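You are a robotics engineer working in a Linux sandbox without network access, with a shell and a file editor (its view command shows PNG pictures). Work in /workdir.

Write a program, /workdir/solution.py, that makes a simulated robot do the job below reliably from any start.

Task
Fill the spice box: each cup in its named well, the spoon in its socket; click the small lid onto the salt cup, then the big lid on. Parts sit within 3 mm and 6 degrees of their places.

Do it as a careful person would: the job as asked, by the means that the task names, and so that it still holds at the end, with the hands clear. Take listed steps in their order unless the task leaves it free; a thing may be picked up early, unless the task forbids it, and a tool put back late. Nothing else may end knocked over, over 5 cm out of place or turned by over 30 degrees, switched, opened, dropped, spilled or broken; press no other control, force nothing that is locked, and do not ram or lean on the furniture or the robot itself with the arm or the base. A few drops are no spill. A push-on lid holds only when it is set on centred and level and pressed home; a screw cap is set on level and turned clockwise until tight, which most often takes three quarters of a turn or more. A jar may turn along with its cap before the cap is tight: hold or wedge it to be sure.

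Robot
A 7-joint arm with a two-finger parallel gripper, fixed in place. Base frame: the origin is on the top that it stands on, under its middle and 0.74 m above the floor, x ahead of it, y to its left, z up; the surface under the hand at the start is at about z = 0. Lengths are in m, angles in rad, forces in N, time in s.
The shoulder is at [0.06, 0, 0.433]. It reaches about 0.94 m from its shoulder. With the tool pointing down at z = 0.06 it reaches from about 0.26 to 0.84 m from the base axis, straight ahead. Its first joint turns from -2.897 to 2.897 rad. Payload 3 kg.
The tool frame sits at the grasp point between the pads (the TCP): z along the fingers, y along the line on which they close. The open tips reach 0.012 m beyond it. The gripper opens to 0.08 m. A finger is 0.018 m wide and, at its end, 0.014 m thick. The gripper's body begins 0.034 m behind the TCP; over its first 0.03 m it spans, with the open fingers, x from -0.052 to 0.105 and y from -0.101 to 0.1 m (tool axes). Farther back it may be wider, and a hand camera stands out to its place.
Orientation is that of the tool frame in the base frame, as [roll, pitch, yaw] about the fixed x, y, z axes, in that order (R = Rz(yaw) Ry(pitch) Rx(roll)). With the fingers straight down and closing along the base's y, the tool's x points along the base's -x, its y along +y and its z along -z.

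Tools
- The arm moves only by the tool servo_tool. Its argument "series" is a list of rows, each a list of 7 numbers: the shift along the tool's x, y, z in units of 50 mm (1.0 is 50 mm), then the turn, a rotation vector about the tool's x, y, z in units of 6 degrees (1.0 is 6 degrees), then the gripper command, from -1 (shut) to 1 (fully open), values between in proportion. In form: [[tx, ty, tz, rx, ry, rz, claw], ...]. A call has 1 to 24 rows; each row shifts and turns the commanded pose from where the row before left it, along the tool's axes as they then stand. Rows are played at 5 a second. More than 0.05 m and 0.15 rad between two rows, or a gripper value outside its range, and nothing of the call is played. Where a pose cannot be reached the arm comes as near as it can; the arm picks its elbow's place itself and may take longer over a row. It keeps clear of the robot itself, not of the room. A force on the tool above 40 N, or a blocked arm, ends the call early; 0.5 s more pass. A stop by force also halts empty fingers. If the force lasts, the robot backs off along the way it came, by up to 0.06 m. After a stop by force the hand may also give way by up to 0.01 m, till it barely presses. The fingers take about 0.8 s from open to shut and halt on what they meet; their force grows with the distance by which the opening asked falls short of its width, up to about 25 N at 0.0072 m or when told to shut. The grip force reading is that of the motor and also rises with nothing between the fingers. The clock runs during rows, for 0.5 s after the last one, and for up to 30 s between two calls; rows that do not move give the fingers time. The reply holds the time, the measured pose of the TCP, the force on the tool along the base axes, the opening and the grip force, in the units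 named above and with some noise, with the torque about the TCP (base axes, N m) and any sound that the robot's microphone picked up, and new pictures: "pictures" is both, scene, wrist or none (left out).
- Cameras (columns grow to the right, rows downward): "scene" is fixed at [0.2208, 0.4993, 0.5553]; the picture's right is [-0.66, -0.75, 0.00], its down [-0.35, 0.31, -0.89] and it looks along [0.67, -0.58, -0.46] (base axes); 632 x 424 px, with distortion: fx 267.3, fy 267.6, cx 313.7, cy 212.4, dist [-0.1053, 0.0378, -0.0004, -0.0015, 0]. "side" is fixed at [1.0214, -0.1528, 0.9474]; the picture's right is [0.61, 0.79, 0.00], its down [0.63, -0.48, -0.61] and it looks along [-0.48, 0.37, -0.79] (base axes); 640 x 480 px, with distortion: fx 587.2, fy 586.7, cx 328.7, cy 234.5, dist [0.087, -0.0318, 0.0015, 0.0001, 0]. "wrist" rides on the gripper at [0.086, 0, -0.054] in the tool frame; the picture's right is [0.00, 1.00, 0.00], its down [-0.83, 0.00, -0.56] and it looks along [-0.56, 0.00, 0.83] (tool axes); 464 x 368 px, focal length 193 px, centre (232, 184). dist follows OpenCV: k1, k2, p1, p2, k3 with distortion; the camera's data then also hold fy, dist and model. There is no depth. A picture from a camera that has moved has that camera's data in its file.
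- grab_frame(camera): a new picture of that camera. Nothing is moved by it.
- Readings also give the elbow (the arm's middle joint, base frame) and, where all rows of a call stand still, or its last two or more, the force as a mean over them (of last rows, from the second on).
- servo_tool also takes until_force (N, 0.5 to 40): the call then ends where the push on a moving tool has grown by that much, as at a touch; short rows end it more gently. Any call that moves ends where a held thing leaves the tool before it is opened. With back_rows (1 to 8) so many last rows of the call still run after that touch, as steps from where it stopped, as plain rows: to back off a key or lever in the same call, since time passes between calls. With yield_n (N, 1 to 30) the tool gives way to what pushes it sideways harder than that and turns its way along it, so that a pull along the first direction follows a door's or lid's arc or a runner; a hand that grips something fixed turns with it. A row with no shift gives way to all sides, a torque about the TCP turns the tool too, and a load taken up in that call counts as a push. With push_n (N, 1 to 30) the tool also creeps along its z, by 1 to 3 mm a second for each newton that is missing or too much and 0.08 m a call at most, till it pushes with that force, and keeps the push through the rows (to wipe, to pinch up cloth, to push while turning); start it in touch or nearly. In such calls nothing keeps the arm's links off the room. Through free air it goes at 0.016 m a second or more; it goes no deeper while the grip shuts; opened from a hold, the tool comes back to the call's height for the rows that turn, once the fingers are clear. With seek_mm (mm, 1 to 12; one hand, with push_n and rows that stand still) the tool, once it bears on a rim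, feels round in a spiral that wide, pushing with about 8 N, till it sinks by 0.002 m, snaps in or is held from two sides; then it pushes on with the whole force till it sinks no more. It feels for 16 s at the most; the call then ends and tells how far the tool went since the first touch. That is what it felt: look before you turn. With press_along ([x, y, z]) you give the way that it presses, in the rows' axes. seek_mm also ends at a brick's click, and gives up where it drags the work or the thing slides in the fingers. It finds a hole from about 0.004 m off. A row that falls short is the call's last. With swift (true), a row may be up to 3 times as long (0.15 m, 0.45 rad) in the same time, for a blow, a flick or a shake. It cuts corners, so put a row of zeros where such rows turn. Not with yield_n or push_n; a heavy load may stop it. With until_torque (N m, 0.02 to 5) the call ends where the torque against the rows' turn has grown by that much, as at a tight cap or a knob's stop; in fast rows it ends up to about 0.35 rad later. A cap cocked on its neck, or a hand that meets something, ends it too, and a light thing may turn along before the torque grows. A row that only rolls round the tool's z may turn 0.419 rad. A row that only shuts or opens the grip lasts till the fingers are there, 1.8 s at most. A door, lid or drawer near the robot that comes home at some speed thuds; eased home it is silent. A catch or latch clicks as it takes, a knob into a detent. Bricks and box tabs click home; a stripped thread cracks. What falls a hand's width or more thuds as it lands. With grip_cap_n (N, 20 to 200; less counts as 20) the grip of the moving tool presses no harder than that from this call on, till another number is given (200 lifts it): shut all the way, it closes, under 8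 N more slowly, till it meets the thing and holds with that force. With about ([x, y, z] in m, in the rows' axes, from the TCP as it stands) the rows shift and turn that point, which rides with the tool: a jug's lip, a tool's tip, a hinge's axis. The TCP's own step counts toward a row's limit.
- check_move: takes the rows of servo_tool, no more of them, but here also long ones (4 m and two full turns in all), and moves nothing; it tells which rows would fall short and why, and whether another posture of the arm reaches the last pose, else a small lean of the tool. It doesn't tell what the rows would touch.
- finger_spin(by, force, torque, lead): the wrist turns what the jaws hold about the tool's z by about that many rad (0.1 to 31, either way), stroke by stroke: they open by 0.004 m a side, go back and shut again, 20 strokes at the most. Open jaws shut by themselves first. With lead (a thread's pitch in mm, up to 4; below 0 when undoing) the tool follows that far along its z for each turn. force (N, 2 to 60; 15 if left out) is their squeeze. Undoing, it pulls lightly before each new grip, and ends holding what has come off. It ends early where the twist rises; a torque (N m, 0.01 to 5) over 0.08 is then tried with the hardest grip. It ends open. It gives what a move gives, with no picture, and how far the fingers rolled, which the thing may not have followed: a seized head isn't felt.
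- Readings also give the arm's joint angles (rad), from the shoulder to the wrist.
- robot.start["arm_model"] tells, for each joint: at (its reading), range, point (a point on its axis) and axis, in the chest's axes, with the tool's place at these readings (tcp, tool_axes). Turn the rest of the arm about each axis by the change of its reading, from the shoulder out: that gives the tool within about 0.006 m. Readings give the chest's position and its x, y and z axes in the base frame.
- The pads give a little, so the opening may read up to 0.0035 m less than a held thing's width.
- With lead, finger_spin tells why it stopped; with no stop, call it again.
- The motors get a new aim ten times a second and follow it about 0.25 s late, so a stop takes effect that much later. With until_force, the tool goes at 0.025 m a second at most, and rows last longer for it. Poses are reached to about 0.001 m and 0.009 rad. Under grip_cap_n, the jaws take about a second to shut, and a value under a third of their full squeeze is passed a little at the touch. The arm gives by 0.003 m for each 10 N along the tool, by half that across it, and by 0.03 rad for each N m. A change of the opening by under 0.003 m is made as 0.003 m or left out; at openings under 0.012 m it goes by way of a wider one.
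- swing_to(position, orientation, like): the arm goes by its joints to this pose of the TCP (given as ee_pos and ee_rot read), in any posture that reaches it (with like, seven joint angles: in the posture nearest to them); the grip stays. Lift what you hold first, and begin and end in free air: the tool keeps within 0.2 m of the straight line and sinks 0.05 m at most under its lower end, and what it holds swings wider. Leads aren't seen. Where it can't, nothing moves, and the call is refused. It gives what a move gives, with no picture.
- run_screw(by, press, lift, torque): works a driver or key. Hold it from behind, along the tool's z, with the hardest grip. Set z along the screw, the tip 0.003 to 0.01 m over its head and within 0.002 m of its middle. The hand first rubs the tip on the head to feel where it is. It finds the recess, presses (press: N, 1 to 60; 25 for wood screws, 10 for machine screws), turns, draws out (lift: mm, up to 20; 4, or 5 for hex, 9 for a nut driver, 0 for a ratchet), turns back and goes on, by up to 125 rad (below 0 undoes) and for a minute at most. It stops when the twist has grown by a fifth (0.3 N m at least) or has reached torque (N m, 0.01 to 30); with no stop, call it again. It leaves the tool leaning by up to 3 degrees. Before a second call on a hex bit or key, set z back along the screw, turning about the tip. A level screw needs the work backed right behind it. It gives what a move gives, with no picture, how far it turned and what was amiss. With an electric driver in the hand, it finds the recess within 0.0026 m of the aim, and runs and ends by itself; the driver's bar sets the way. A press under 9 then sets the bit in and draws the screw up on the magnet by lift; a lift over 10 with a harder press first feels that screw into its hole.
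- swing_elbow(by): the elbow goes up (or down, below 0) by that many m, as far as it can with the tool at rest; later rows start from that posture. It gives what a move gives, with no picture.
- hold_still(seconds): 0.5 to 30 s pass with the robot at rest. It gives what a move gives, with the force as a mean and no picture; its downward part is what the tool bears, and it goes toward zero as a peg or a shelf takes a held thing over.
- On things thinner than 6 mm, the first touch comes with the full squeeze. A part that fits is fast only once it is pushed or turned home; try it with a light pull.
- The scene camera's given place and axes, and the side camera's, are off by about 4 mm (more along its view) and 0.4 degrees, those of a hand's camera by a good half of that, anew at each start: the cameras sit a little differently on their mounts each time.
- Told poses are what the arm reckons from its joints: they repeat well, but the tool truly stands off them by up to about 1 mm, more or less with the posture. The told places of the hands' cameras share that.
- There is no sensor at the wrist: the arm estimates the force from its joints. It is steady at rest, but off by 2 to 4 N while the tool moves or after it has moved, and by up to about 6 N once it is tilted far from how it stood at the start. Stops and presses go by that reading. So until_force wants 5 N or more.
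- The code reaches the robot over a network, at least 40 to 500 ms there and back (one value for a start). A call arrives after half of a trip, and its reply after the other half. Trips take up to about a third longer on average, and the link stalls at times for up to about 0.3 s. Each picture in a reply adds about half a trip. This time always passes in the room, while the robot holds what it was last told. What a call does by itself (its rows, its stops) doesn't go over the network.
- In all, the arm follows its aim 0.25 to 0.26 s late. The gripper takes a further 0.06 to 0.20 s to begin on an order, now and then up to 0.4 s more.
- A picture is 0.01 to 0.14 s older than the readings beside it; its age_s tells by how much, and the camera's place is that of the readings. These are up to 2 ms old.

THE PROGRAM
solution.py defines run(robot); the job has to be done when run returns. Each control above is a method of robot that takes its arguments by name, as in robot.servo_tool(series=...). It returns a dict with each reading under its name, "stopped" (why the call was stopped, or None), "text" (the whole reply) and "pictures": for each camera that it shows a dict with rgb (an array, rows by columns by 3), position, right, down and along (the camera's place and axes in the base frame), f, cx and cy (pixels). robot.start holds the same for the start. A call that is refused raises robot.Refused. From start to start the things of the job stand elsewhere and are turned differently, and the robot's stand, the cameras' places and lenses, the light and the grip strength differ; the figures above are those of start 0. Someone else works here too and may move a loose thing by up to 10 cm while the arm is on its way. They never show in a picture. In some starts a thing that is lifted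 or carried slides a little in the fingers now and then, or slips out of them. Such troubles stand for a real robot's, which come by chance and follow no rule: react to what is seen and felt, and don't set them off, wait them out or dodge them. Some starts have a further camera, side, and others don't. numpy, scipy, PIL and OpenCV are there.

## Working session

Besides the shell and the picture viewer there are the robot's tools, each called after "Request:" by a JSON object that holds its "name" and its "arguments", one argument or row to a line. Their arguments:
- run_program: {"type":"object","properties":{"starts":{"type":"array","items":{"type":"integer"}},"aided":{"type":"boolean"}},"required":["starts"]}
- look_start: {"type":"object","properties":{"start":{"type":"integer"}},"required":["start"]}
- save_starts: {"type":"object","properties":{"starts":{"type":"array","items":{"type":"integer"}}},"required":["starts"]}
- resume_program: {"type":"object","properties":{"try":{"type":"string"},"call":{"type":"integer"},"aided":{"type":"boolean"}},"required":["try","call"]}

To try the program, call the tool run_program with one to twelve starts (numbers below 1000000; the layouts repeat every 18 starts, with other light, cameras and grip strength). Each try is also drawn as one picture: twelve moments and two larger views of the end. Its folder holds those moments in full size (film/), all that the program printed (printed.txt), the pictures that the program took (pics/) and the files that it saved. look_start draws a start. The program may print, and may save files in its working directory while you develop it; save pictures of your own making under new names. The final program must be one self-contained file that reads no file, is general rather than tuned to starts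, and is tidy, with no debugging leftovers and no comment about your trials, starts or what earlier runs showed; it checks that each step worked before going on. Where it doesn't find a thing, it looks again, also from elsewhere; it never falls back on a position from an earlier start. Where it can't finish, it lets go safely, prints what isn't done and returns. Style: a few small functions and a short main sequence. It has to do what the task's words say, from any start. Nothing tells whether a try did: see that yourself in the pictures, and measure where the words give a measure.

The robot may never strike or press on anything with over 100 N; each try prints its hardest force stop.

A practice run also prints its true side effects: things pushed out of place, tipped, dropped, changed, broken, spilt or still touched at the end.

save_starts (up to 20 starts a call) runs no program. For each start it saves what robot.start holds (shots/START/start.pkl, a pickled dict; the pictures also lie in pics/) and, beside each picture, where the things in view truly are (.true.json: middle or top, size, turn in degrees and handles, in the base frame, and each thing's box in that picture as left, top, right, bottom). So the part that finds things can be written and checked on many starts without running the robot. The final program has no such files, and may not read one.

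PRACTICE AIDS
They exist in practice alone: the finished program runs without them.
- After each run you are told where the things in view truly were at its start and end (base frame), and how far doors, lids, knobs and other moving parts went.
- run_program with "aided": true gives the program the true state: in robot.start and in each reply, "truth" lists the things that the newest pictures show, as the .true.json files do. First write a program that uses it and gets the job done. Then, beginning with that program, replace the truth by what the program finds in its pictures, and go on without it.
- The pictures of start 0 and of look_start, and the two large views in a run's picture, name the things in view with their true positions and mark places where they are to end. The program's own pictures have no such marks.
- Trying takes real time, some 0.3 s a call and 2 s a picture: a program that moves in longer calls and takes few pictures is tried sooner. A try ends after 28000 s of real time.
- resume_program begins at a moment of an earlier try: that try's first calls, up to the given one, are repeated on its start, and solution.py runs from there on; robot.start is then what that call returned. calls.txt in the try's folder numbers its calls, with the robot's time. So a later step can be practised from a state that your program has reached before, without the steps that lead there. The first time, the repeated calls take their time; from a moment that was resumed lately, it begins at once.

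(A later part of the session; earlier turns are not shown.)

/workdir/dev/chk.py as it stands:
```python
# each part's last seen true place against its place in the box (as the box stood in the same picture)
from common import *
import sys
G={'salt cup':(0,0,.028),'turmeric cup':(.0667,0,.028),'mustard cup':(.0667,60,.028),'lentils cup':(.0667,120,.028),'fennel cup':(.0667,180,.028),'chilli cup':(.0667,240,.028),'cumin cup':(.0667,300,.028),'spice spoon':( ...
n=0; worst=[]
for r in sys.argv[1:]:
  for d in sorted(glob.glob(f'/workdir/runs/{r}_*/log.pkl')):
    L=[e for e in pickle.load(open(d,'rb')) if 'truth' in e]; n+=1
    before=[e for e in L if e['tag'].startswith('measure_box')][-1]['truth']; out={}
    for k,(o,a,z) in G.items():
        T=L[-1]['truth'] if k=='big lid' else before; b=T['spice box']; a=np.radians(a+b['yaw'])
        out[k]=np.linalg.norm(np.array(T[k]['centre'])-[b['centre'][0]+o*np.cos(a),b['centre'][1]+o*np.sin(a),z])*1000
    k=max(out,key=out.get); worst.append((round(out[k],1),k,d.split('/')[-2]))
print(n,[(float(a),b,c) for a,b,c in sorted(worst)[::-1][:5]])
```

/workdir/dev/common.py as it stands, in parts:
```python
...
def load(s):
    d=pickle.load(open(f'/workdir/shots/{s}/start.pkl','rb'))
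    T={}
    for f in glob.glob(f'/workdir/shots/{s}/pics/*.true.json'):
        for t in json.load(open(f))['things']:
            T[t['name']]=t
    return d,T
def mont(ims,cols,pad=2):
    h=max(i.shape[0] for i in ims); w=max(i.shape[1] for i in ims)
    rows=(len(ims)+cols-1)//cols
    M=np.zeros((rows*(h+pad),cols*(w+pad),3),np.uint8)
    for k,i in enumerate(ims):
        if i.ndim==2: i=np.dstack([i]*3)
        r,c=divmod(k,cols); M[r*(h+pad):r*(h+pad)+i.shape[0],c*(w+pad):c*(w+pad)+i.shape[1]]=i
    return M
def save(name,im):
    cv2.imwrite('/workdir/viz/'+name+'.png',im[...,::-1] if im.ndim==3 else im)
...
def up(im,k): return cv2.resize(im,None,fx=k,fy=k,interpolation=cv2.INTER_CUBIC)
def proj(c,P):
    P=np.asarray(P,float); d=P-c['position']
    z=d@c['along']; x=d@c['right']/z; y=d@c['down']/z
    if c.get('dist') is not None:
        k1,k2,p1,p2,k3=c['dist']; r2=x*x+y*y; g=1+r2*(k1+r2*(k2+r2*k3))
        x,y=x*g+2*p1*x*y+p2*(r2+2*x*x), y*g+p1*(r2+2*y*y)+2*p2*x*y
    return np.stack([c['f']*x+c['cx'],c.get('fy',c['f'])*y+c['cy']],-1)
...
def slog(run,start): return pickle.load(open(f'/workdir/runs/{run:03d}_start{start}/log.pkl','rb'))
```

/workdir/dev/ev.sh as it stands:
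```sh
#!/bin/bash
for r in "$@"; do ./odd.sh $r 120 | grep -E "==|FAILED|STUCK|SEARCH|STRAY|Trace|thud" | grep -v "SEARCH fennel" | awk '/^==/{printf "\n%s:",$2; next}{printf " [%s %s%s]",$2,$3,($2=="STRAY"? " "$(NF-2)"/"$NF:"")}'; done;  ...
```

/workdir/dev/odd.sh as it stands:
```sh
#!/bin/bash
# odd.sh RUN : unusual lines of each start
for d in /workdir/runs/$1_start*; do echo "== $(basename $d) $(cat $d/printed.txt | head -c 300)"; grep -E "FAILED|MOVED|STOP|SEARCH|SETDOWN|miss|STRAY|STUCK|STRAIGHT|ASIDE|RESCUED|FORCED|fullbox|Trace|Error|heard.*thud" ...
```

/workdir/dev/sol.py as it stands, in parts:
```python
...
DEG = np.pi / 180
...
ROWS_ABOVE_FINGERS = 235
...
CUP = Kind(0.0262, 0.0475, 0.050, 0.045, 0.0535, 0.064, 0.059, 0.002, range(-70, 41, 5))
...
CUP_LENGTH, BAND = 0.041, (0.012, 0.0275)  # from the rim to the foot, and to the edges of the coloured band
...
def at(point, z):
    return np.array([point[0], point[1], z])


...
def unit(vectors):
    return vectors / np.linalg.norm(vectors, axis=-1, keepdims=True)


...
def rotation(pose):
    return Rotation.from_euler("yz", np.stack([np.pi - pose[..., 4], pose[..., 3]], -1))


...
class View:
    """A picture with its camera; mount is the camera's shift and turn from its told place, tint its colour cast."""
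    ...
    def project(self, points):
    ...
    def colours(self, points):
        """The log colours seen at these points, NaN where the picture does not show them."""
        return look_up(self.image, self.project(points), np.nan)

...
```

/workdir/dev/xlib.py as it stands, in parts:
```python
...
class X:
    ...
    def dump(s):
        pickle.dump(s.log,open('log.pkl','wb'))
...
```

Request:
{"name": "run_program", "arguments": {
  "starts": [414,415,417,421,422,426,428,431],
  "aided": true
}}

```text
start 414: the program ran to its end; ended at 817 s after 307 calls; force stops 0; side effects: none; picture: runs/048_start414/film.png
truly, at the start (base frame, m): spice box middle [0.553, 0.28, 0.027], turned 46.0 degrees; salt cup middle [0.37, -0.073, 0.026], turned 45.0 degrees; turmeric cup middle [0.422, 0.115, 0.026], turned 45.0 degrees; mustard cup middle [0.31, -0.133, 0.026], turned 45.0 degrees; lentils cup middle [0.362, 0.055, 0.026], turned 45.0 degrees; fennel cup middle [0.242, -0.065, 0.026], turned 45.0 degrees; chilli cup middle [0.302, -0.005, 0.026], turned 45.0 degrees; cumin cup middle [0.43, -0.013, 0.026], turned 45.0 degrees; spice spoon middle [0.491, 0.117, 0.032], turned 45.0 degrees; small lid middle [0.491, 0.046, 0.015], turned 45.0 degrees; big lid middle [0.813, 0.408, 0.024], turned 33.0 degrees
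truly, at the end (base frame, m): spice box middle [0.551, 0.28, 0.027], turned 46.0 degrees; salt cup middle [0.55, 0.279, 0.028], turned 156.0 degrees; turmeric cup middle [0.597, 0.328, 0.028], turned 61.0 degrees; mustard cup middle [0.531, 0.344, 0.028], turned -151.0 degrees; lentils cup middle [0.485, 0.295, 0.028], turned 70.0 degrees; fennel cup middle [0.504, 0.231, 0.028], turned 90.0 degrees; chilli cup middle [0.57, 0.215, 0.028], turned 116.0 degrees; cumin cup middle [0.617, 0.264, 0.028], turned 70.0 degrees; spice spoon middle [0.488, 0.338, 0.034], turned 46.0 degrees; small lid middle [0.55, 0.279, 0.053], turned 71.0 degrees; big lid middle [0.551, 0.28, 0.068], turned -127.0 degrees; blue tray middle [0.375, 0.0, 0.014], turned 45.0 degrees

start 415: the program ran to its end; ended at 2160 s after 1064 calls; force stops 0; side effects: none; picture: runs/048_start415/film.png
truly, at the start (base frame, m): spice box middle [0.28, 0.496, 0.027], turned 80.0 degrees; salt cup middle [0.363, 0.11, 0.026], turned 90.0 degrees; turmeric cup middle [0.267, 0.28, 0.026], turned 90.0 degrees; mustard cup middle [0.363, 0.025, 0.026], turned 90.0 degrees; lentils cup middle [0.267, 0.195, 0.026], turned 90.0 degrees; fennel cup middle [0.267, 0.025, 0.026], turned 90.0 degrees; chilli cup middle [0.267, 0.11, 0.026], turned 90.0 degrees; cumin cup middle [0.363, 0.195, 0.026], turned 90.0 degrees; spice spoon middle [0.315, 0.33, 0.032], turned 90.0 degrees; small lid middle [0.365, 0.28, 0.015], turned 90.0 degrees; big lid middle [0.276, 0.784, 0.024], turned 92.0 degrees
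truly, at the end (base frame, m): spice box middle [0.279, 0.495, 0.027], turned 81.0 degrees; salt cup middle [0.252, 0.195, 0.031], turned 91.0 degrees; turmeric cup middle [0.29, 0.56, 0.028], turned 105.0 degrees; mustard cup middle [0.359, 0.196, 0.026], turned -178.0 degrees; lentils cup middle [0.216, 0.47, 0.028], turned 95.0 degrees; fennel cup middle [0.266, 0.029, 0.026], turned 84.0 degrees; chilli cup middle [0.331, 0.453, 0.028], turned 155.0 degrees; cumin cup middle [0.342, 0.518, 0.028], turned 120.0 degrees; spice spoon middle [0.315, 0.33, 0.032], turned 90.0 degrees; small lid middle [0.365, 0.28, 0.015], turned 90.0 degrees; big lid middle [0.276, 0.784, 0.024], turned 92.0 degrees; blue tray middle [0.315, 0.165, 0.014], turned 90.0 degrees
Stopped: the arm does not get to its pose. Not in place: salt, mustard, fennel, spoon, small lid, big lid.

start 417: the program ran to its end; ended at 907 s after 333 calls; force stops 0; side effects: none; picture: runs/048_start417/film.png
truly, at the start (base frame, m): spice box middle [0.35, 0.04, 0.027], turned 140.0 degrees; salt cup middle [0.705, -0.188, 0.026], turned 131.0 degrees; turmeric cup middle [0.521, -0.124, 0.026], turned 131.0 degrees; mustard cup middle [0.761, -0.252, 0.026], turned 131.0 degrees; lentils cup middle [0.577, -0.188, 0.026], turned 131.0 degrees; fennel cup middle [0.689, -0.316, 0.026], turned 131.0 degrees; chilli cup middle [0.633, -0.252, 0.026], turned 131.0 degrees; cumin cup middle [0.649, -0.125, 0.026], turned 131.0 degrees; spice spoon middle [0.524, -0.055, 0.032], turned 131.0 degrees; small lid middle [0.594, -0.059, 0.015], turned 131.0 degrees; big lid middle [0.165, 0.271, 0.024], turned 123.0 degrees; blue tray middle [0.632, -0.179, 0.014], turned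 131.0 degrees
truly, at the end (base frame, m): spice box middle [0.349, 0.039, 0.027], turned 140.0 degrees; salt cup middle [0.35, 0.04, 0.028], turned 116.0 degrees; turmeric cup middle [0.299, 0.083, 0.028], turned 164.0 degrees; mustard cup middle [0.287, 0.017, 0.028], turned 96.0 degrees; lentils cup middle [0.338, -0.027, 0.028], turned 149.0 degrees; fennel cup middle [0.4, -0.003, 0.028], turned 156.0 degrees; chilli cup middle [0.412, 0.062, 0.028], turned 167.0 degrees; cumin cup middle [0.361, 0.106, 0.028], turned 156.0 degrees; spice spoon middle [0.294, -0.026, 0.034], turned 140.0 degrees; small lid middle [0.35, 0.04, 0.053], turned 146.0 degrees; big lid middle [0.349, 0.039, 0.068], turned -17.0 degrees; blue tray middle [0.634, -0.178, 0.014], turned 131.0 degrees

start 421: the program ran to its end; ended at 800 s after 295 calls; force stops 0; side effects: none; picture: runs/048_start421/film.png
truly, at the start (base frame, m): spice box middle [0.505, -0.258, 0.027], turned -1.0 degrees; salt cup middle [0.093, -0.358, 0.026], turned -2.0 degrees; turmeric cup middle [0.267, -0.269, 0.026], turned -2.0 degrees; mustard cup middle [0.008, -0.355, 0.026], turned -2.0 degrees; lentils cup middle [0.182, -0.266, 0.026], turned -2.0 degrees; fennel cup middle [0.012, -0.259, 0.026], turned -2.0 degrees; chilli cup middle [0.097, -0.262, 0.026], turned -2.0 degrees; cumin cup middle [0.178, -0.362, 0.026], turned -2.0 degrees; spice spoon middle [0.315, -0.319, 0.032], turned -2.0 degrees; small lid middle [0.263, -0.367, 0.015], turned -2.0 degrees; big lid middle [0.77, -0.272, 0.024], turned -9.0 degrees
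truly, at the end (base frame, m): spice box middle [0.505, -0.259, 0.027], turned -1.0 degrees; salt cup middle [0.505, -0.258, 0.028], turned -65.0 degrees; turmeric cup middle [0.572, -0.26, 0.028], turned 23.0 degrees; mustard cup middle [0.54, -0.202, 0.028], turned -180.0 degrees; lentils cup middle [0.473, -0.199, 0.028], turned 38.0 degrees; fennel cup middle [0.437, -0.257, 0.028], turned 63.0 degrees; chilli cup middle [0.47, -0.316, 0.028], turned 43.0 degrees; cumin cup middle [0.537, -0.317, 0.028], turned 38.0 degrees; spice spoon middle [0.507, -0.173, 0.034], turned -1.0 degrees; small lid middle [0.505, -0.258, 0.053], turned 28.0 degrees; big lid middle [0.505, -0.259, 0.068], turned -77.0 degrees; blue tray middle [0.15, -0.313, 0.014], turned -3.0 degrees

start 422: the program ran to its end; ended at 751 s after 327 calls; force stops 0; side effects: none; picture: runs/048_start422/film.png
truly, at the start (base frame, m): spice box middle [0.563, 0.141, 0.027], turned 41.0 degrees; salt cup middle [0.334, -0.179, 0.026], turned 45.0 degrees; turmeric cup middle [0.387, 0.009, 0.026], turned 45.0 degrees; mustard cup middle [0.274, -0.239, 0.026], turned 45.0 degrees; lentils cup middle [0.327, -0.051, 0.026], turned 45.0 degrees; fennel cup middle [0.207, -0.171, 0.026], turned 45.0 degrees; chilli cup middle [0.267, -0.111, 0.026], turned 45.0 degrees; cumin cup middle [0.395, -0.119, 0.026], turned 45.0 degrees; spice spoon middle [0.456, 0.011, 0.032], turned 45.0 degrees; small lid middle [0.456, -0.06, 0.015], turned 45.0 degrees; big lid middle [0.73, 0.324, 0.024], turned 47.0 degrees; blue tray middle [0.339, -0.106, 0.014], turned 45.0 degrees
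truly, at the end (base frame, m): spice box middle [0.563, 0.142, 0.027], turned 42.0 degrees; salt cup middle [0.563, 0.142, 0.028], turned 155.0 degrees; turmeric cup middle [0.613, 0.186, 0.028], turned 60.0 degrees; mustard cup middle [0.549, 0.207, 0.028], turned 56.0 degrees; lentils cup middle [0.499, 0.162, 0.028], turned 75.0 degrees; fennel cup middle [0.512, 0.097, 0.028], turned 88.0 degrees; chilli cup middle [0.576, 0.076, 0.028], turned 115.0 degrees; cumin cup middle [0.626, 0.12, 0.028], turned 85.0 degrees; spice spoon middle [0.505, 0.206, 0.034], turned 42.0 degrees; small lid middle [0.563, 0.142, 0.053], turned 70.0 degrees; big lid middle [0.563, 0.142, 0.068], turned 37.0 degrees; blue tray middle [0.339, -0.106, 0.014], turned 45.0 degrees

start 426: the program ran to its end; ended at 756 s after 284 calls; force stops 0; side effects: none; picture: runs/048_start426/film.png
truly, at the start (base frame, m): spice box middle [0.316, 0.278, 0.027], turned -159.0 degrees; salt cup middle [0.724, 0.356, 0.026], turned 174.0 degrees; turmeric cup middle [0.545, 0.277, 0.026], turned 174.0 degrees; mustard cup middle [0.808, 0.347, 0.026], turned 174.0 degrees; lentils cup middle [0.629, 0.269, 0.026], turned 174.0 degrees; fennel cup middle [0.799, 0.252, 0.026], turned 174.0 degrees; chilli cup middle [0.714, 0.26, 0.026], turned 174.0 degrees; cumin cup middle [0.639, 0.364, 0.026], turned 174.0 degrees; spice spoon middle [0.5, 0.33, 0.032], turned 174.0 degrees; small lid middle [0.555, 0.375, 0.015], turned 174.0 degrees; big lid middle [0.023, 0.31, 0.024], turned 173.0 degrees; blue tray middle [0.664, 0.313, 0.014], turned 174.0 degrees
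truly, at the end (base frame, m): spice box middle [0.318, 0.278, 0.027], turned -159.0 degrees; salt cup middle [0.319, 0.278, 0.028], turned -83.0 degrees; turmeric cup middle [0.255, 0.254, 0.028], turned -161.0 degrees; mustard cup middle [0.308, 0.212, 0.028], turned -34.0 degrees; lentils cup middle [0.37, 0.237, 0.028], turned -176.0 degrees; fennel cup middle [0.381, 0.302, 0.028], turned -161.0 degrees; chilli cup middle [0.328, 0.345, 0.028], turned -155.0 degrees; cumin cup middle [0.266, 0.32, 0.028], turned -161.0 degrees; spice spoon middle [0.349, 0.198, 0.034], turned -159.0 degrees; small lid middle [0.319, 0.278, 0.053], turned -176.0 degrees; big lid middle [0.318, 0.278, 0.068], turned -12.0 degrees; blue tray middle [0.664, 0.313, 0.014], turned 174.0 degrees

start 428: the program ran to its end; ended at 791 s after 316 calls; force stops 0; side effects: none; picture: runs/048_start428/film.png
truly, at the start (base frame, m): spice box middle [0.558, -0.258, 0.027], turned -3.0 degrees; salt cup middle [0.183, -0.306, 0.026], turned -3.0 degrees; turmeric cup middle [0.358, -0.22, 0.026], turned -3.0 degrees; mustard cup middle [0.098, -0.301, 0.026], turned -3.0 degrees; lentils cup middle [0.273, -0.215, 0.026], turned -3.0 degrees; fennel cup middle [0.103, -0.206, 0.026], turned -3.0 degrees; chilli cup middle [0.188, -0.21, 0.026], turned -3.0 degrees; cumin cup middle [0.267, -0.311, 0.026], turned -3.0 degrees; spice spoon middle [0.405, -0.271, 0.032], turned -3.0 degrees; small lid middle [0.352, -0.318, 0.015], turned -3.0 degrees; big lid middle [0.852, -0.262, 0.024], turned 6.0 degrees; blue tray middle [0.24, -0.261, 0.014], turned -3.0 degrees
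truly, at the end (base frame, m): spice box middle [0.555, -0.257, 0.027], turned -3.0 degrees; salt cup middle [0.555, -0.258, 0.028], turned -97.0 degrees; turmeric cup middle [0.622, -0.261, 0.028], turned 6.0 degrees; mustard cup middle [0.592, -0.201, 0.028], turned 151.0 degrees; lentils cup middle [0.525, -0.197, 0.028], turned 17.0 degrees; fennel cup middle [0.488, -0.254, 0.028], turned 46.0 degrees; chilli cup middle [0.518, -0.313, 0.028], turned 52.0 degrees; cumin cup middle [0.586, -0.317, 0.028], turned 21.0 degrees; spice spoon middle [0.559, -0.172, 0.034], turned -3.0 degrees; small lid middle [0.555, -0.258, 0.053], turned 17.0 degrees; big lid middle [0.555, -0.257, 0.068], turned -163.0 degrees; blue tray middle [0.24, -0.262, 0.014], turned -3.0 degrees

start 431: the program ran to its end; ended at 693 s after 324 calls; force stops 0; side effects: none; picture: runs/048_start431/film.png
truly, at the start (base frame, m): spice box middle [0.257, -0.519, 0.027], turned -40.0 degrees; salt cup middle [-0.073, -0.299, 0.026], turned -45.0 degrees; turmeric cup middle [0.115, -0.351, 0.026], turned -45.0 degrees; mustard cup middle [-0.133, -0.239, 0.026], turned -45.0 degrees; lentils cup middle [0.055, -0.291, 0.026], turned -45.0 degrees; fennel cup middle [-0.065, -0.171, 0.026], turned -45.0 degrees; chilli cup middle [-0.005, -0.231, 0.026], turned -45.0 degrees; cumin cup middle [-0.013, -0.359, 0.026], turned -45.0 degrees; spice spoon middle [0.117, -0.421, 0.032], turned -45.0 degrees; small lid middle [0.046, -0.421, 0.015], turned -45.0 degrees; big lid middle [0.424, -0.734, 0.024], turned -32.0 degrees; blue tray middle [0.0, -0.304, 0.014], turned -45.0 degrees
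truly, at the end (base frame, m): spice box middle [0.253, -0.515, 0.027], turned -42.0 degrees; salt cup middle [0.252, -0.515, 0.028], turned -127.0 degrees; turmeric cup middle [0.303, -0.559, 0.028], turned -33.0 degrees; mustard cup middle [0.316, -0.495, 0.028], turned 19.0 degrees; lentils cup middle [0.267, -0.449, 0.028], turned -22.0 degrees; fennel cup middle [0.203, -0.47, 0.028], turned 9.0 degrees; chilli cup middle [0.189, -0.537, 0.028], turned -4.0 degrees; cumin cup middle [0.239, -0.582, 0.028], turned -10.0 degrees; spice spoon middle [0.31, -0.451, 0.034], turned -42.0 degrees; small lid middle [0.252, -0.515, 0.053], turned -25.0 degrees; big lid middle [0.253, -0.515, 0.068], turned 177.0 degrees; blue tray middle [0.0, -0.304, 0.014], turned -45.0 degrees
```

```bash
cd /workdir/dev; ./ev.sh 048; python3 chk.py 048
```

```text
048_start414: [STRAY salt 89/90] [STRAY salt 2/0] [STRAY mustard 89/90] [STRAY mustard 0/0]
048_start415: [STRAY salt 89/90] [STUCK the] [STRAY mustard 90/90] [STRAY mustard 1/0] [seat FAILED] [seat FAILED] [seat FAILED] [seat FAILED] [seat FAILED] [seat FAILED] [seat FAILED] [STRAY salt 90/90] [STUCK the] [seat FAILED] [seat FAILED] [seat FAILED] [seat FAILED] [seat FAILED] [seat FAILED] [seat FAILED] [seat FAILED] [seat FAILED] [seat FAILED] [STRAY salt 90/90] [STUCK the] [seat FAILED] [seat FAILED] [seat FAILED] [seat FAILED] [seat FAILED] [seat FAILED] [seat FAILED] [seat FAILED] [seat FAILED] [seat FAILED] [STRAY salt 90/90] [STUCK the]
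048_start417: [STRAY salt 89/90] [STRAY salt 4/0] [STRAY mustard 91/90] [STRAY mustard 2/0] [seat FAILED] [in_place FAILED] [in_place FAILED] [in_place FAILED]
048_start421: [STRAY salt 88/90] [STRAY salt 1/0] [STRAY mustard 90/90] [STRAY mustard 0/0] [pick FAILED]
048_start422: [STRAY salt 90/90] [STRAY salt 2/0] [STRAY mustard 86/90] [STRAY mustard 0/0] [seat FAILED]
048_start426: [SEARCH spoon] [STRAY salt 90/90] [STRAY salt 3/0] [STRAY mustard 89/90] [STRAY mustard 1/0] [in_place FAILED]
048_start428: [STRAY salt 90/90] [STRAY salt 0/0] [STRAY mustard 90/90] [STRAY mustard 1/0]
048_start431: [STRAY salt 88/90] [STRAY salt 2/0] [pick FAILED] [seat FAILED] [seat FAILED] [STRAY mustard 0/0]Traceback (most recent call last):
  File "/workdir/dev/chk.py", line 9, in <module>
    before=[e for e in L if e['tag'].startswith('measure_box')][-1]['truth']; out={}
           ~~~~~~~~~~~~~~~~~~~~~~~~~~~~~~~~~~~~~~~~~~~~~~~~~~~~^^^^
IndexError: list index out of range
```

```bash
cd /workdir/dev; grep -v "resync" ../runs/048_start415/dbg.txt | cut -c1-150 | awk '$1>130' | head -90; echo ...; grep -v resync ../runs/048_start415/dbg.txt | grep -v poke | cut -c1-130 | tail -14
```

```text
 133.9 PART salt [0.3634 0.1096 0.0474] err [ 0.4 -0.4] sup 1.00
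 144.2   pick ok [0.3634 0.1096 0.042 ] h-55 t+30 r0.323 off [-0.9  0.   5.4] gap 0.0533
 154.2   SETDOWN [0.2677 0.195  0.04  ] h-43 t-55 r0.285
 154.2   FORCED tip salt
 174.5   stray 0.44 salt [0.2736 0.195  0.0303] err [ 0.  1. -0.] lean 91 true 90
 211.8   stray 0.48 salt [0.2736 0.195  0.031 ] err [0. 1. 0.] lean 91 true 90
 211.8   STRAY salt [0.2326 0.1945 0.0315] err [2. 1. 0.] lean 89 true 90
 211.8   ASIDE [0.2526 0.1947 0.0363] h+120 t-40 r0.274 -> [0.2677 0.2799 0.033 ] h+17 t+25 r0.349
 241.0   STRAIGHT [ 0.7  0.   0.2  2.6 -0.   0.5  0. ]
 248.0   STUCK the arm does not get to its pose
 255.1   STRAIGHT [ 0.7  0.   0.2  2.6 -0.   0.5  0. ]
 259.1 PART chilli [0.2677 0.1102 0.0474] err [0.7 0.2] sup 1.00
 267.6   pick ok [0.2677 0.1102 0.046 ] h+37 t-10 r0.235 off [0.  0.  0.4] gap 0.0530
 272.2   box ok [0.281  0.4955] 80.04 err [ 1.  -0.5] sup 0.76
 276.4     poke miss [ 0.5 -0.4  9.7]
 280.7     poke ok [ 0.2  0.8 -0.4]
 283.3   seat ok [0.3321 0.4531 0.048 ] h+71 t-10 r0.529
 286.3   box ok [0.2809 0.4955] 80.14 err [ 0.9 -0.5] sup 0.81
 286.3   in_place ok sup 1.00 [0.331, 0.454, 0.028] 0
 294.0 PART mustard [0.3635 0.0247 0.0474] err [ 0.5 -0.3] sup 1.00
 303.9   pick ok [0.3635 0.0247 0.042 ] h-55 t+30 r0.305 off [-0.8  0.   5. ] gap 0.0527
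 313.8   MOVED mustard cup [0.354, 0.096, 0.033] [0.358, 0.095, 0.031]
 315.2   SETDOWN [0.3634 0.1096 0.04  ] h+35 t-55 r0.323
 315.2   FORCED tip mustard
 336.9   stray 0.46 mustard [0.3695 0.1142 0.0316] err [0. 1. 0.] lean 89 true 90
 373.4   stray 0.48 mustard [0.3694 0.1139 0.0308] err [ 0.  0. -0.] lean 90 true 90
 373.4   STRAY mustard [0.3694 0.1139 0.0308] err [ 0.  0. -0.] lean 90 true 90
 373.4   ASIDE [0.3666 0.1098 0.0358] h+35 t-45 r0.326 -> [0.3637 0.1947 0.0475] h+17 t+30 r0.361
 403.9   pick ok [0.3666 0.1098 0.0358] h+35 t-45 r0.326 off [ 4.5  0.  -4.5] gap 0.0526
 412.1   MOVED mustard cup [0.364, 0.195, 0.031] [0.361, 0.19, 0.026]
 413.5   SETDOWN [0.3637 0.1947 0.0475] h+17 t+30 r0.361
 413.5   RESCUED mustard False
 419.9   STRAIGHT [ 0.5  0.   0.1  2.6 -0.   0.5  0. ]
 439.5   stray 0.46 mustard [0.3615 0.1911 0.048 ] err [-0.  0.  0.] lean 3 true 0
 474.8   stray 0.47 mustard [0.3605 0.1906 0.0461] err [ 0.  0. -1.] lean 1 true 0
 474.8   STRAY mustard [0.3611 0.1898 0.047 ] err [ 0. -1. -1.] lean 1 true 0
 474.8   RESCUED mustard False
 495.1 PART mustard [0.3614 0.1896 0.0469] err [ 0.4 -0.4] sup 1.00
 504.0   pick ok [0.3614 0.1896 0.0444] h-22 t+0 r0.356 off [0.7 0.  3.7] gap 0.0534
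 508.9   box ok [0.28   0.4957] 80.60 err [ 0.  -0.3] sup 0.71
 512.7     poke miss [-1.9  1.  20.2]
 515.2     poke miss [-2.   1.  20.4]
 518.6     poke miss [-2.2  0.3 20.4]
 522.0     poke miss [-2.4  0.9 20.6]
 525.5     poke miss [-2.1  0.6 20.3]
 529.1     poke miss [-2.   0.9 20.2]
 530.1   seat FAILED [0.2297 0.5382 0.047 ] h-22 t+0 r0.564
 540.0   SETDOWN [0.3614 0.1896 0.0444] h-22 t+0 r0.356
 543.5 PART mustard [0.361  0.191  0.0468] err [ 1. -0.] sup 1.00
 552.4   pick ok [0.361  0.191  0.0443] h-22 t+0 r0.356 off [0.2 0.  2.6] gap 0.0534
 557.6   box ok [0.2802 0.4956] 80.58 err [ 0.2 -0.4] sup 0.69
 561.5     poke miss [-2.2  0.4 19. ]
 564.8     poke miss [-2.2  1.5 19.1]
 568.2     poke miss [-2.1  1.  19.1]
 571.7     poke miss [-2.5  1.5 19.1]
 575.1     poke miss [-1.9  0.7 19.2]
 578.5     poke miss [-2.7  0.7 19.2]
 579.6   seat FAILED [0.2285 0.538  0.047 ] h-22 t+0 r0.564
 589.2   SETDOWN [0.361  0.191  0.0443] h-22 t+0 r0.356
 598.3 PART fennel [0.2678 0.0253 0.0475] err [0.8 0.3] sup 1.00
 607.6   pick ok [0.2678 0.0253 0.0466] h+179 t+15 r0.209 off [-0.7  0.   1.3] gap 0.0530
 613.5   box ok [0.2803 0.4956] 80.22 err [ 0.3 -0.4] sup 0.56
 617.3     poke miss [-1.8  0.1 20. ]
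 620.7     poke miss [-1.7 -0.2 19.9]
 623.3     poke miss [-1.8 -0.2 19.8]
 626.8     poke miss [-1.7  0.3 19.8]
 630.2     poke miss [-1.9  0.3 19.8]
 633.7     poke miss [-2.1 -0.1 20. ]
 634.7   seat FAILED [0.2693 0.4298 0.0486] h+107 t+15 r0.478
 646.1   SETDOWN [0.2678 0.0253 0.0466] h+179 t+15 r0.209
 649.7 PART fennel [0.2676 0.0258 0.0475] err [0.6 0.8] sup 1.00
 658.5   pick ok [0.2676 0.0258 0.0466] h+178 t+15 r0.209 off [-1.2  0.   1. ] gap 0.0530
 664.3   box ok [0.2813 0.4957] 80.08 err [ 1.3 -0.3] sup 0.62
 668.1     poke miss [-1.1 -0.4 19.8]
 671.5     poke miss [-0.9 -0.5 19.6]
 675.0     poke miss [-0.6  0.  19.6]
 678.4     poke miss [-1.1  0.  19.4]
 682.1     poke miss [-0.1  0.1 19.7]
 685.5     poke miss [-0.5 -0.4 19.6]
 686.5   seat FAILED [0.269  0.4299 0.0486] h+106 t+15 r0.478
 697.4   SETDOWN [0.2676 0.0258 0.0466] h+178 t+15 r0.209
 701.0 PART fennel [0.2679 0.0256 0.0475] err [0.9 0.6] sup 1.00
 709.5   pick ok [0.2679 0.0256 0.0466] h+178 t+15 r0.210 off [-0.6  0.   1. ] gap 0.0528
 715.3   box ok [0.2806 0.4957] 80.25 err [ 0.6 -0.3] sup 0.52
 719.2     poke miss [-1.  -0.7 19.7]
 722.7     poke miss [-1.1  0.1 19.5]
 726.1     poke miss [-0.7 -0.3 19.5]
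 729.6     poke miss [-0.6 -0.2 19.6]
 733.0     poke miss [-0.3  0.3 19.3]
 736.5     poke miss [-0.8 -0.5 19.3]
...
1976.0   box ok [0.2799 0.4946] 80.92 err [ 0.9 -0.4] sup 0.60
1998.4   seat FAILED [0.2694 0.4287 0.0486] h+107 t+15 r0.477
2008.7   SETDOWN [0.2665 0.0282 0.0466] h+178 t+15 r0.208
2012.1 PART fennel [0.2662 0.029  0.0475] err [0.2 1. ] sup 1.00
2021.5   pick ok [0.2662 0.029  0.0471] h+133 t+20 r0.208 off [0.4 0.  1.3] gap 0.0534
2027.3   box ok [0.2799 0.4946] 80.90 err [ 0.9 -0.4] sup 0.56
2049.2   seat FAILED [0.2694 0.4287 0.0491] h+102 t+20 r0.477
2059.4   SETDOWN [0.2662 0.029  0.0471] h+133 t+20 r0.208
2083.5   stray 0.45 salt [0.2744 0.1949 0.032 ] err [ 1. -0.  0.] lean 88 true 90
2119.2   stray 0.48 salt [0.274  0.1945 0.0308] err [ 0. -1. -0.] lean 90 true 90
2119.2   STRAY salt [0.233  0.1941 0.031 ] err [ 2. -1. -0.] lean 90 true 90
2119.2   ASIDE [0.253  0.1943 0.0359] h+120 t-40 r0.274 -> [0.2677 0.2799 0.033 ] h+32 t+25 r0.349
2151.5   STRAIGHT [ 0.8  0.   0.1  2.6 -0.   0.5  0. ]
2158.4   STUCK the arm does not get to its pose
```

```bash
cd /workdir/dev; cat > t56.py <<'E'
from common import *
L=slog(48,415); t=0; ims=[]
for e in L:
    t=e.get('t',t)
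    if 270<t<283 or 504<t<520 or 611<t<622: print(e['n'],'%.1f'%t,e['tag'][:14],e['opts'],np.array(e['ee_pos']),np.round(e['pose'][:3],4),e['ft_force'],np.round(e['joint angles'],2),(e['stopped'] or '')[:16])
    if e.get('pictures') and 'locate' in e['tag'] and 190<t<213:
        c=e['pictures']['wrist']; p=np.array(e['truth']['salt cup']['centre']); u,v=proj(c,p)
        im=cv2.getRectSubPix(c['rgb'],(110,110),(float(u),float(v))); ims.append(up(im,3))
    if e.get('pictures') and (508<t<510 or 613<t<614): ims.append(e['pictures']['wrist']['rgb'])
save('a',mont(ims,3))
E
python3 t56.py
```

```text
103 271.2 seat chilli {} [0.3322 0.4539 0.1048] [0.3321 0.4531 0.105 ] [1.8, 0.2, -3.0] [ 0.72  0.63  0.29  2.15 -0.71  0.55 -0.66] 
104 272.2 seat chilli {'pictures': 'wrist'} [0.3325 0.4535 0.1049] [0.3321 0.4531 0.105 ] [1.5, 0.4, -2.6] [ 0.72  0.63  0.3   2.15 -0.71  0.55 -0.66] 
105 274.7 seat chilli {'until_force': 7} [0.333  0.453  0.0692] [0.3322 0.4526 0.0691] [1.5, 2.3, -1.8] [ 0.76  0.72  0.25  2.11 -0.76  0.5  -0.62] 
106 276.4 seat chilli {'until_force': 6} [0.3327 0.4522 0.0588] [0.3313 0.4522 0.0431] [-0.7, 1.9, -1.6] [ 0.77  0.74  0.23  2.1  -0.78  0.49 -0.6 ] stopped in row 4
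107 277.6 seat chilli {} [0.3328 0.4527 0.0705] [0.3318 0.4525 0.0711] [1.0, 0.9, -2.6] [ 0.76  0.72  0.25  2.11 -0.76  0.5  -0.62] 
108 278.6 seat chilli {'until_force': 7} [0.3328 0.4526 0.0692] [0.3312 0.4532 0.0691] [0.9, 0.9, -1.6] [ 0.76  0.72  0.25  2.11 -0.76  0.5  -0.62] 
109 280.7 seat chilli {'until_force': 6} [0.3314 0.454  0.0487] [0.3297 0.4538 0.0431] [-0.3, 0.4, -0.2] [ 0.78  0.77  0.22  2.08 -0.79  0.48 -0.59] stopped in row 6
110 281.9 seat chilli {} [0.3313 0.4543 0.0489] [0.33   0.4537 0.0488] [1.8, -0.1, -1.2] [ 0.77  0.77  0.23  2.08 -0.78  0.48 -0.6 ] 
176 507.9 seat mustard {} [0.2273 0.5375 0.105 ] [0.2292 0.5377 0.105 ] [0.2, -0.3, -1.8] [ 1.33  0.64 -0.06  2.12  0.1   0.38  0.32] 
177 508.9 seat mustard {'pictures': 'wrist'} [0.227  0.5377 0.1047] [0.2292 0.5377 0.105 ] [0.0, 0.1, -0.9] [ 1.34  0.64 -0.06  2.12  0.1   0.38  0.32] 
178 511.5 seat mustard {'until_force': 7} [0.2264 0.5382 0.066 ] [0.228  0.5375 0.0658] [-0.8, 0.6, 1.4] [ 1.32  0.74 -0.04  2.08  0.1   0.32  0.32] 
179 512.7 seat mustard {'until_force': 6} [0.2261 0.5385 0.066 ] [0.2296 0.5368 0.0398] [1.3, 0.2, -0.6] [ 1.32  0.74 -0.04  2.07  0.1   0.33  0.32] stopped in row 2
180 513.7 seat mustard {} [0.2257 0.5375 0.0703] [0.228  0.5375 0.0711] [0.9, 0.4, -2.9] [ 1.33  0.73 -0.04  2.08  0.1   0.33  0.32] 
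181 515.2 seat mustard {'until_force': 7} [0.2264 0.5395 0.0662] [0.2284 0.5385 0.0658] [0.0, 0.5, -0.3] [ 1.32  0.74 -0.04  2.07  0.1   0.33  0.32] stopped in row 2
182 516.2 seat mustard {} [0.2261 0.539  0.0711] [0.2284 0.5384 0.0712] [2.4, -0.8, -1.3] [ 1.33  0.73 -0.04  2.08  0.1   0.33  0.32] 
183 517.4 seat mustard {'until_force': 7} [0.2241 0.5374 0.0662] [0.2266 0.5368 0.0658] [0.6, 1.1, 0.7] [ 1.33  0.74 -0.04  2.08  0.1   0.32  0.32] 
184 518.6 seat mustard {'until_force': 6} [0.2244 0.5371 0.0662] [0.2291 0.5363 0.0398] [1.1, 0.6, -0.8] [ 1.33  0.74 -0.04  2.08  0.1   0.32  0.32] stopped in row 2
185 519.6 seat mustard {} [0.2247 0.5368 0.0712] [0.2265 0.5368 0.0714] [0.5, -0.1, -2.2] [ 1.33  0.73 -0.04  2.09  0.1   0.33  0.32] 
236 612.4 seat fennel {} [0.2666 0.4305 0.106 ] [0.2686 0.43   0.105 ] [0.9, 0.3, -0.7] [ 0.19  0.75  0.74  2.33 -0.63  0.45 -1.57] 
237 613.5 seat fennel {'pictures': 'wrist'} [0.2668 0.4302 0.1063] [0.2686 0.43   0.105 ] [0.5, 0.6, -0.8] [ 0.18  0.75  0.74  2.33 -0.63  0.45 -1.57] 
238 616.1 seat fennel {'until_force': 7} [0.2662 0.4299 0.0693] [0.2683 0.43   0.0682] [0.3, -0.5, 0.3] [ 0.26  0.83  0.64  2.28 -0.69  0.39 -1.55] 
239 617.3 seat fennel {'until_force': 6} [0.2665 0.4301 0.0682] [0.2705 0.4301 0.0422] [0.9, 0.4, 0.4] [ 0.27  0.83  0.64  2.28 -0.69  0.39 -1.55] stopped in row 2
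240 618.3 seat fennel {} [0.2657 0.43   0.0731] [0.2683 0.43   0.0733] [0.8, 0.0, -1.4] [ 0.26  0.82  0.65  2.29 -0.68  0.4  -1.55] 
241 619.5 seat fennel {'until_force': 7} [0.2653 0.4299 0.0682] [0.2672 0.4299 0.0682] [-0.4, -0.1, 0.5] [ 0.27  0.83  0.64  2.28 -0.69  0.39 -1.54] 
242 620.7 seat fennel {'until_force': 6} [0.2655 0.4297 0.0681] [0.2692 0.4298 0.0422] [1.9, -0.8, -0.9] [ 0.27  0.83  0.64  2.28 -0.69  0.39 -1.54] stopped in row 2
243 621.8 seat fennel {} [0.265  0.43   0.0725] [0.2672 0.4299 0.0732] [1.7, -0.1, -4.5] [ 0.26  0.82  0.65  2.29 -0.68  0.39 -1.55] 
```

View /workdir/viz/a.png

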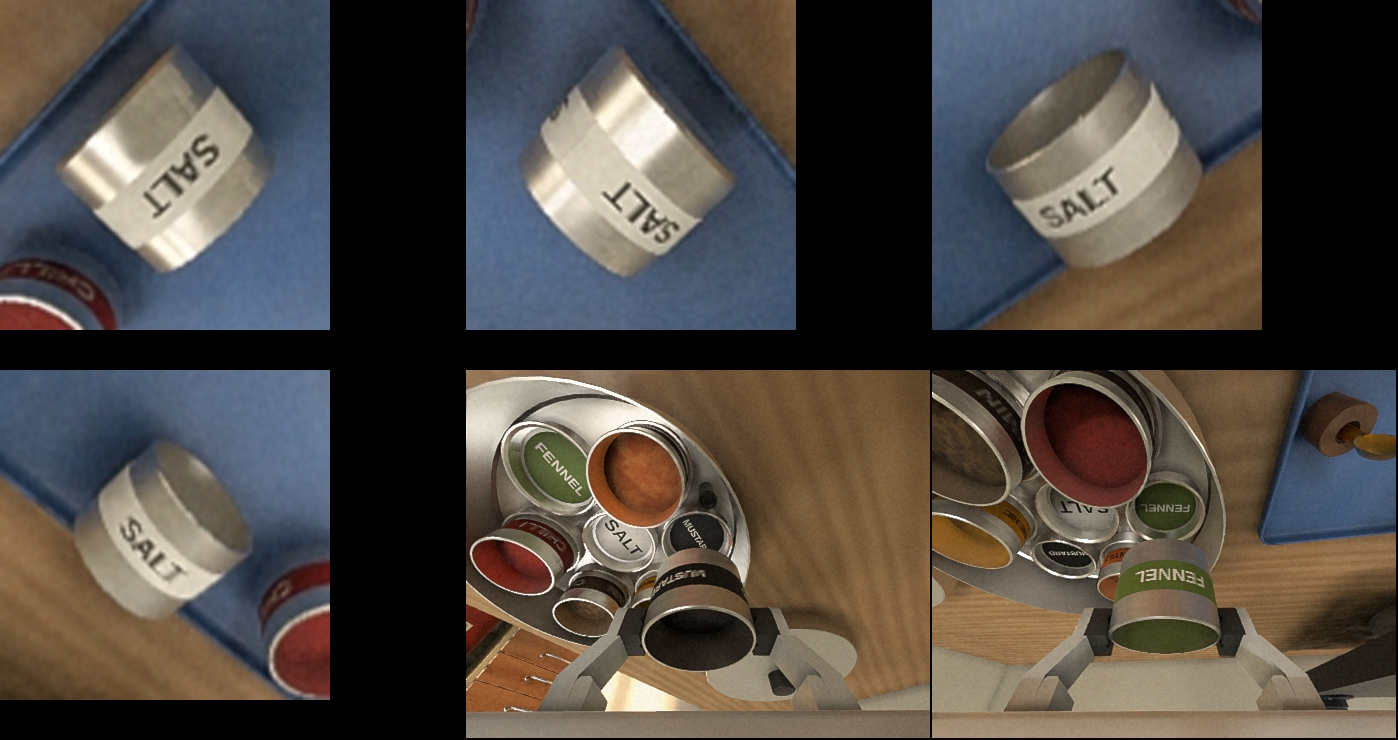

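```bash
cd /workdir/dev; cat > t57.py <<'E'
from common import *
from sol import *
L=slog(48,415); t=0
for e in L:
    t=e.get('t',t)
    if e.get('pictures') and e['tag'].startswith('seat') and t<1000:
        n=e['tag'].split()[1]; T=e['truth'][n+' cup']; b=e['truth']['spice box']
        R=Rotation.from_euler('xyz',e['ee_rot']); d=(R.inv()*rotation(e['pose'])).as_rotvec()/DEG
        print('%.0f'%t,n,'cup-tcp',((np.array(T['centre'])-e['ee_pos'])*1000).round(1),'tilt',T['tilt'],'meas-pose',((np.array(e['ee_pos'])-e['pose'][:3])*1000).round(1),'rot',d.round(2),'box',b['centre'],b['yaw'],b['tilt'],'gap',e['finger_gap'])
print()
last=None
for e in L:
    t=e.get('t',t)
    if 'pose' in e and 'ee_pos' in e and 225<t<510 and not e.get('stopped'):
        R=Rotation.from_euler('xyz',e['ee_rot']); d=(R.inv()*rotation(e['pose'])).as_rotvec()/DEG
        if e['tag']!=last or e['what']!='servo_tool': print(e['n'],'%.0f'%t,e['what'],e['tag'][-22:],((np.array(e['ee_pos'])-e['pose'][:3])*1000).round(1),d.round(2))
        last=e['tag']
E
python3 t57.py
```

```text
57 turmeric cup-tcp [  0.2   0.5 -19.7] tilt 0 meas-pose [-0.6 -0.5  0.7] rot [-0.03 -0.11  0.01] box [0.28, 0.496, 0.027] 80.0 0 gap 0.0524
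88 lentils cup-tcp [ -0.7  -0.6 -19.5] tilt 0 meas-pose [ 0.7 -0.4  0.5] rot [ 0.03 -0.23 -0.01] box [0.28, 0.496, 0.027] 80.0 0 gap 0.0532
117 cumin cup-tcp [ -1.1  -0.1 -19.9] tilt 0 meas-pose [ 0.6 -0.6 -0.1] rot [ 0.09  0.11 -0.01] box [0.28, 0.496, 0.027] 81.0 0 gap 0.0526
272 chilli cup-tcp [  0.5  -0.5 -20.9] tilt 1 meas-pose [ 0.4  0.4 -0.1] rot [ 0.07 -0.43 -0.21] box [0.28, 0.496, 0.027] 81.0 0 gap 0.053
509 mustard cup-tcp [  0.    0.3 -16.7] tilt 0 meas-pose [-2.2  0.  -0.3] rot [ 0.21 -0.    0.14] box [0.28, 0.496, 0.027] 81.0 0 gap 0.0534
558 mustard cup-tcp [ -0.3  -0.3 -17.9] tilt 0 meas-pose [-2.1  0.4  0.9] rot [ 0.44 -0.    0.37] box [0.28, 0.496, 0.027] 81.0 0 gap 0.0534
614 fennel cup-tcp [ -0.8  -0.2 -20.3] tilt 0 meas-pose [-1.8  0.2  1.3] rot [-0.25  0.13  0.47] box [0.28, 0.496, 0.027] 80.0 0 gap 0.053
664 fennel cup-tcp [  0.2   0.3 -20.5] tilt 0 meas-pose [-1.1 -0.4  0.5] rot [-0.25  0.01  0.26] box [0.28, 0.496, 0.027] 80.0 0 gap 0.053
715 fennel cup-tcp [ -0.2   0.6 -20.2] tilt 0 meas-pose [-0.9 -0.7  1.2] rot [-0.29  0.01  0.34] box [0.28, 0.496, 0.027] 80.0 0 gap 0.0528
766 fennel cup-tcp [  1.    0.3 -20.9] tilt 0 meas-pose [-1.3 -0.4  0.9] rot [-0.12  0.01  0.34] box [0.28, 0.496, 0.027] 80.0 0 gap 0.0524
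816 fennel cup-tcp [  0.3   0.4 -21.4] tilt 0 meas-pose [-1.6 -0.4  1.4] rot [-0.12 -0.1   0.31] box [0.28, 0.496, 0.027] 80.0 0 gap 0.0522
971 mustard cup-tcp [  0.    0.4 -18.4] tilt 0 meas-pose [-1.1 -0.3 -0.6] rot [ 0.09 -0.17  0.22] box [0.28, 0.496, 0.027] 80.0 0 gap 0.0534

87 232 servo_tool rescue salt/pick salt [ 5.8  7.3 15.5] [-0.34  0.01  0.3 ]
91 241 swing_to rescue salt/pick salt [ 0.6 -0.1  0. ] [-0.02 -0.29  0.06]
95 254 servo_tool  [-0.4 -0.5  0. ] [0.09 0.11 0.04]
96 255 swing_to  [-0.4 -0.4 -0.1] [0.09 0.11 0.16]
97 258 servo_tool measure_part chilli [-0.6  0.6  0. ] [-0.09  0.09 -0.02]
99 261 servo_tool pick chilli [-0.2  0.7  0.7] [-0.08  0.09 -0.07]
103 271 servo_tool seat chilli [ 0.1  0.8 -0.2] [ 0.05 -0.43 -0.1 ]
112 285 servo_tool seen_in_place chilli [ 1.2  0.1 -0.2] [-0.02 -0.17  0.07]
114 293 servo_tool measure_part mustard [-0.2 -0.1  0.3] [-0.09 -0.11 -0.25]
116 297 servo_tool pick mustard [0.3 0.4 0.3] [-0.11  0.2  -0.34]
120 310 servo_tool set_down  [ 0.8  0.5 -0.4] [-0.07 -0.06 -0.18]
124 321 servo_tool mustard/locate mustard [-0.2  0.3 -0. ] [ 0.09  0.23 -0.16]
141 396 servo_tool e mustard/pick mustard [ 1.  -0.7 17.1] [0.14 0.02 0.07]
146 408 servo_tool scue mustard/set_down  [ 1.1 -0.9 -1.3] [-0.27  0.08 -0.1 ]
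150 416 servo_tool  [ 1.  -0.6  0.4] [ 0.02 -0.    0.14]
151 420 swing_to  [0.5 0.2 0.2] [-0.21  0.06  0.14]
152 424 servo_tool mustard/locate mustard [-1.2  0.3  0.1] [-0.09 -0.17 -0.24]
169 492 servo_tool measure_part mustard [-13.1  -3.6   1.6] [ 0.29  0.13 47.13]
172 497 servo_tool pick mustard [-1.1  0.3 -1. ] [ 0.09 -0.11  0.15]
176 508 servo_tool seat mustard [-1.9 -0.2  0. ] [ 0.21 -0.    0.14]
```

```bash
cd /workdir/dev; cat > t58.py <<'E'
from common import *
from sol import *
import re
ims=[];D=[]
for d in sorted(glob.glob('/workdir/runs/04[678]_*')):
    L=pickle.load(open(d+'/log.pkl','rb')); t=0; P=[]
    for e in L:
        t=e.get('t',t)
        if e.get('pictures') and 'locate' in e['tag']: P.append((t,e))
    for m in re.finditer(r'^ *([\d.]+) +STRAY (salt|mustard) \[([^\]]*)\].*true (\d+)',open(d+'/dbg.txt').read(),re.M):
        if not 45<int(m[4])<135: continue
        E=[e for t,e in P if t<=float(m[1])+0.06][-4:]; name=m[2]
        views=[View(e['pictures']['wrist'],e['mount'],ROWS_ABOVE_FINGERS) for e in E]
        ring=np.array(m[3].split(),float); c=np.array(E[-1]['truth'][name+' cup']['centre']); axis=unit(at(ring-c,0))
        if '415' in d and name=='salt':
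            if any('415' in x[0] and x[1]=='salt' for x in D): continue
            axis=-axis
        D.append((d,name,views,c+0.0215*axis,axis))
        for v in views:
            u,w=v.project(c); ims.append(up(cv2.getRectSubPix(v.picture['rgb'],(84,84),(float(u),float(w))),2))
pickle.dump(D,open('lying.pkl','wb'))
save('a',mont(ims,8))
for d,name,views,ring,axis in D:
    s=''
    for end,sign in ((ring,1),(ring-CUP_LENGTH*axis,-1)):
        s+=' | RIM' if sign>0 else ' | FOOT'
        for view in views:
            sight=unit(view.place-end); f=sign*sight@axis
            if f>0.05:
                ch=end+np.outer(np.linspace(-0.8,0.8,15)*CUP.radius,unit(np.cross(axis,sight))); c=view.colours(ch)
                s+=' %.2f:%.2f'%(f,abs(np.diff(c,axis=0)).sum()/3)
    print(d[-12:],name,s)
E
python3 t58.py
```

```text
046_start400 mustard  | RIM 0.15:2.78 | FOOT 0.27:0.25
047_start400 mustard  | RIM 0.20:1.02 | FOOT 0.19:0.71
048_start414 salt  | RIM 0.19:0.92 0.06:1.35 | FOOT 0.18:0.25 0.09:0.70
048_start414 mustard  | RIM 0.22:0.84 | FOOT 0.18:0.20
048_start415 salt  | RIM 0.26:0.76 0.29:0.51 | FOOT 0.07:0.91
048_start415 mustard  | RIM 0.07:1.88 0.24:0.86 | FOOT 0.14:0.63 0.06:0.97
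048_start417 salt  | RIM 0.08:2.29 0.14:1.84 | FOOT 0.13:0.78 0.07:0.73
048_start417 mustard  | RIM 0.21:2.58 | FOOT 0.19:0.28
048_start421 salt  | RIM 0.17:0.81 0.09:0.81 | FOOT 0.16:0.41 0.07:0.73
048_start421 mustard  | RIM 0.14:1.16 0.11:1.41 | FOOT 0.15:0.61 0.12:0.55
048_start422 salt  | RIM 0.19:0.80 | FOOT 0.19:0.39
048_start422 mustard  | RIM 0.21:0.91 | FOOT 0.20:0.16
048_start426 salt  | RIM 0.21:0.71 | FOOT 0.20:0.28
048_start426 mustard  | RIM 0.20:2.13 0.07:2.18 | FOOT 0.17:0.43
048_start428 salt  | RIM 0.19:0.72 | FOOT 0.20:0.15
048_start428 mustard  | RIM 0.21:2.02 | FOOT 0.20:0.24
048_start431 salt  | RIM 0.21:0.50 | FOOT 0.21:0.44
```

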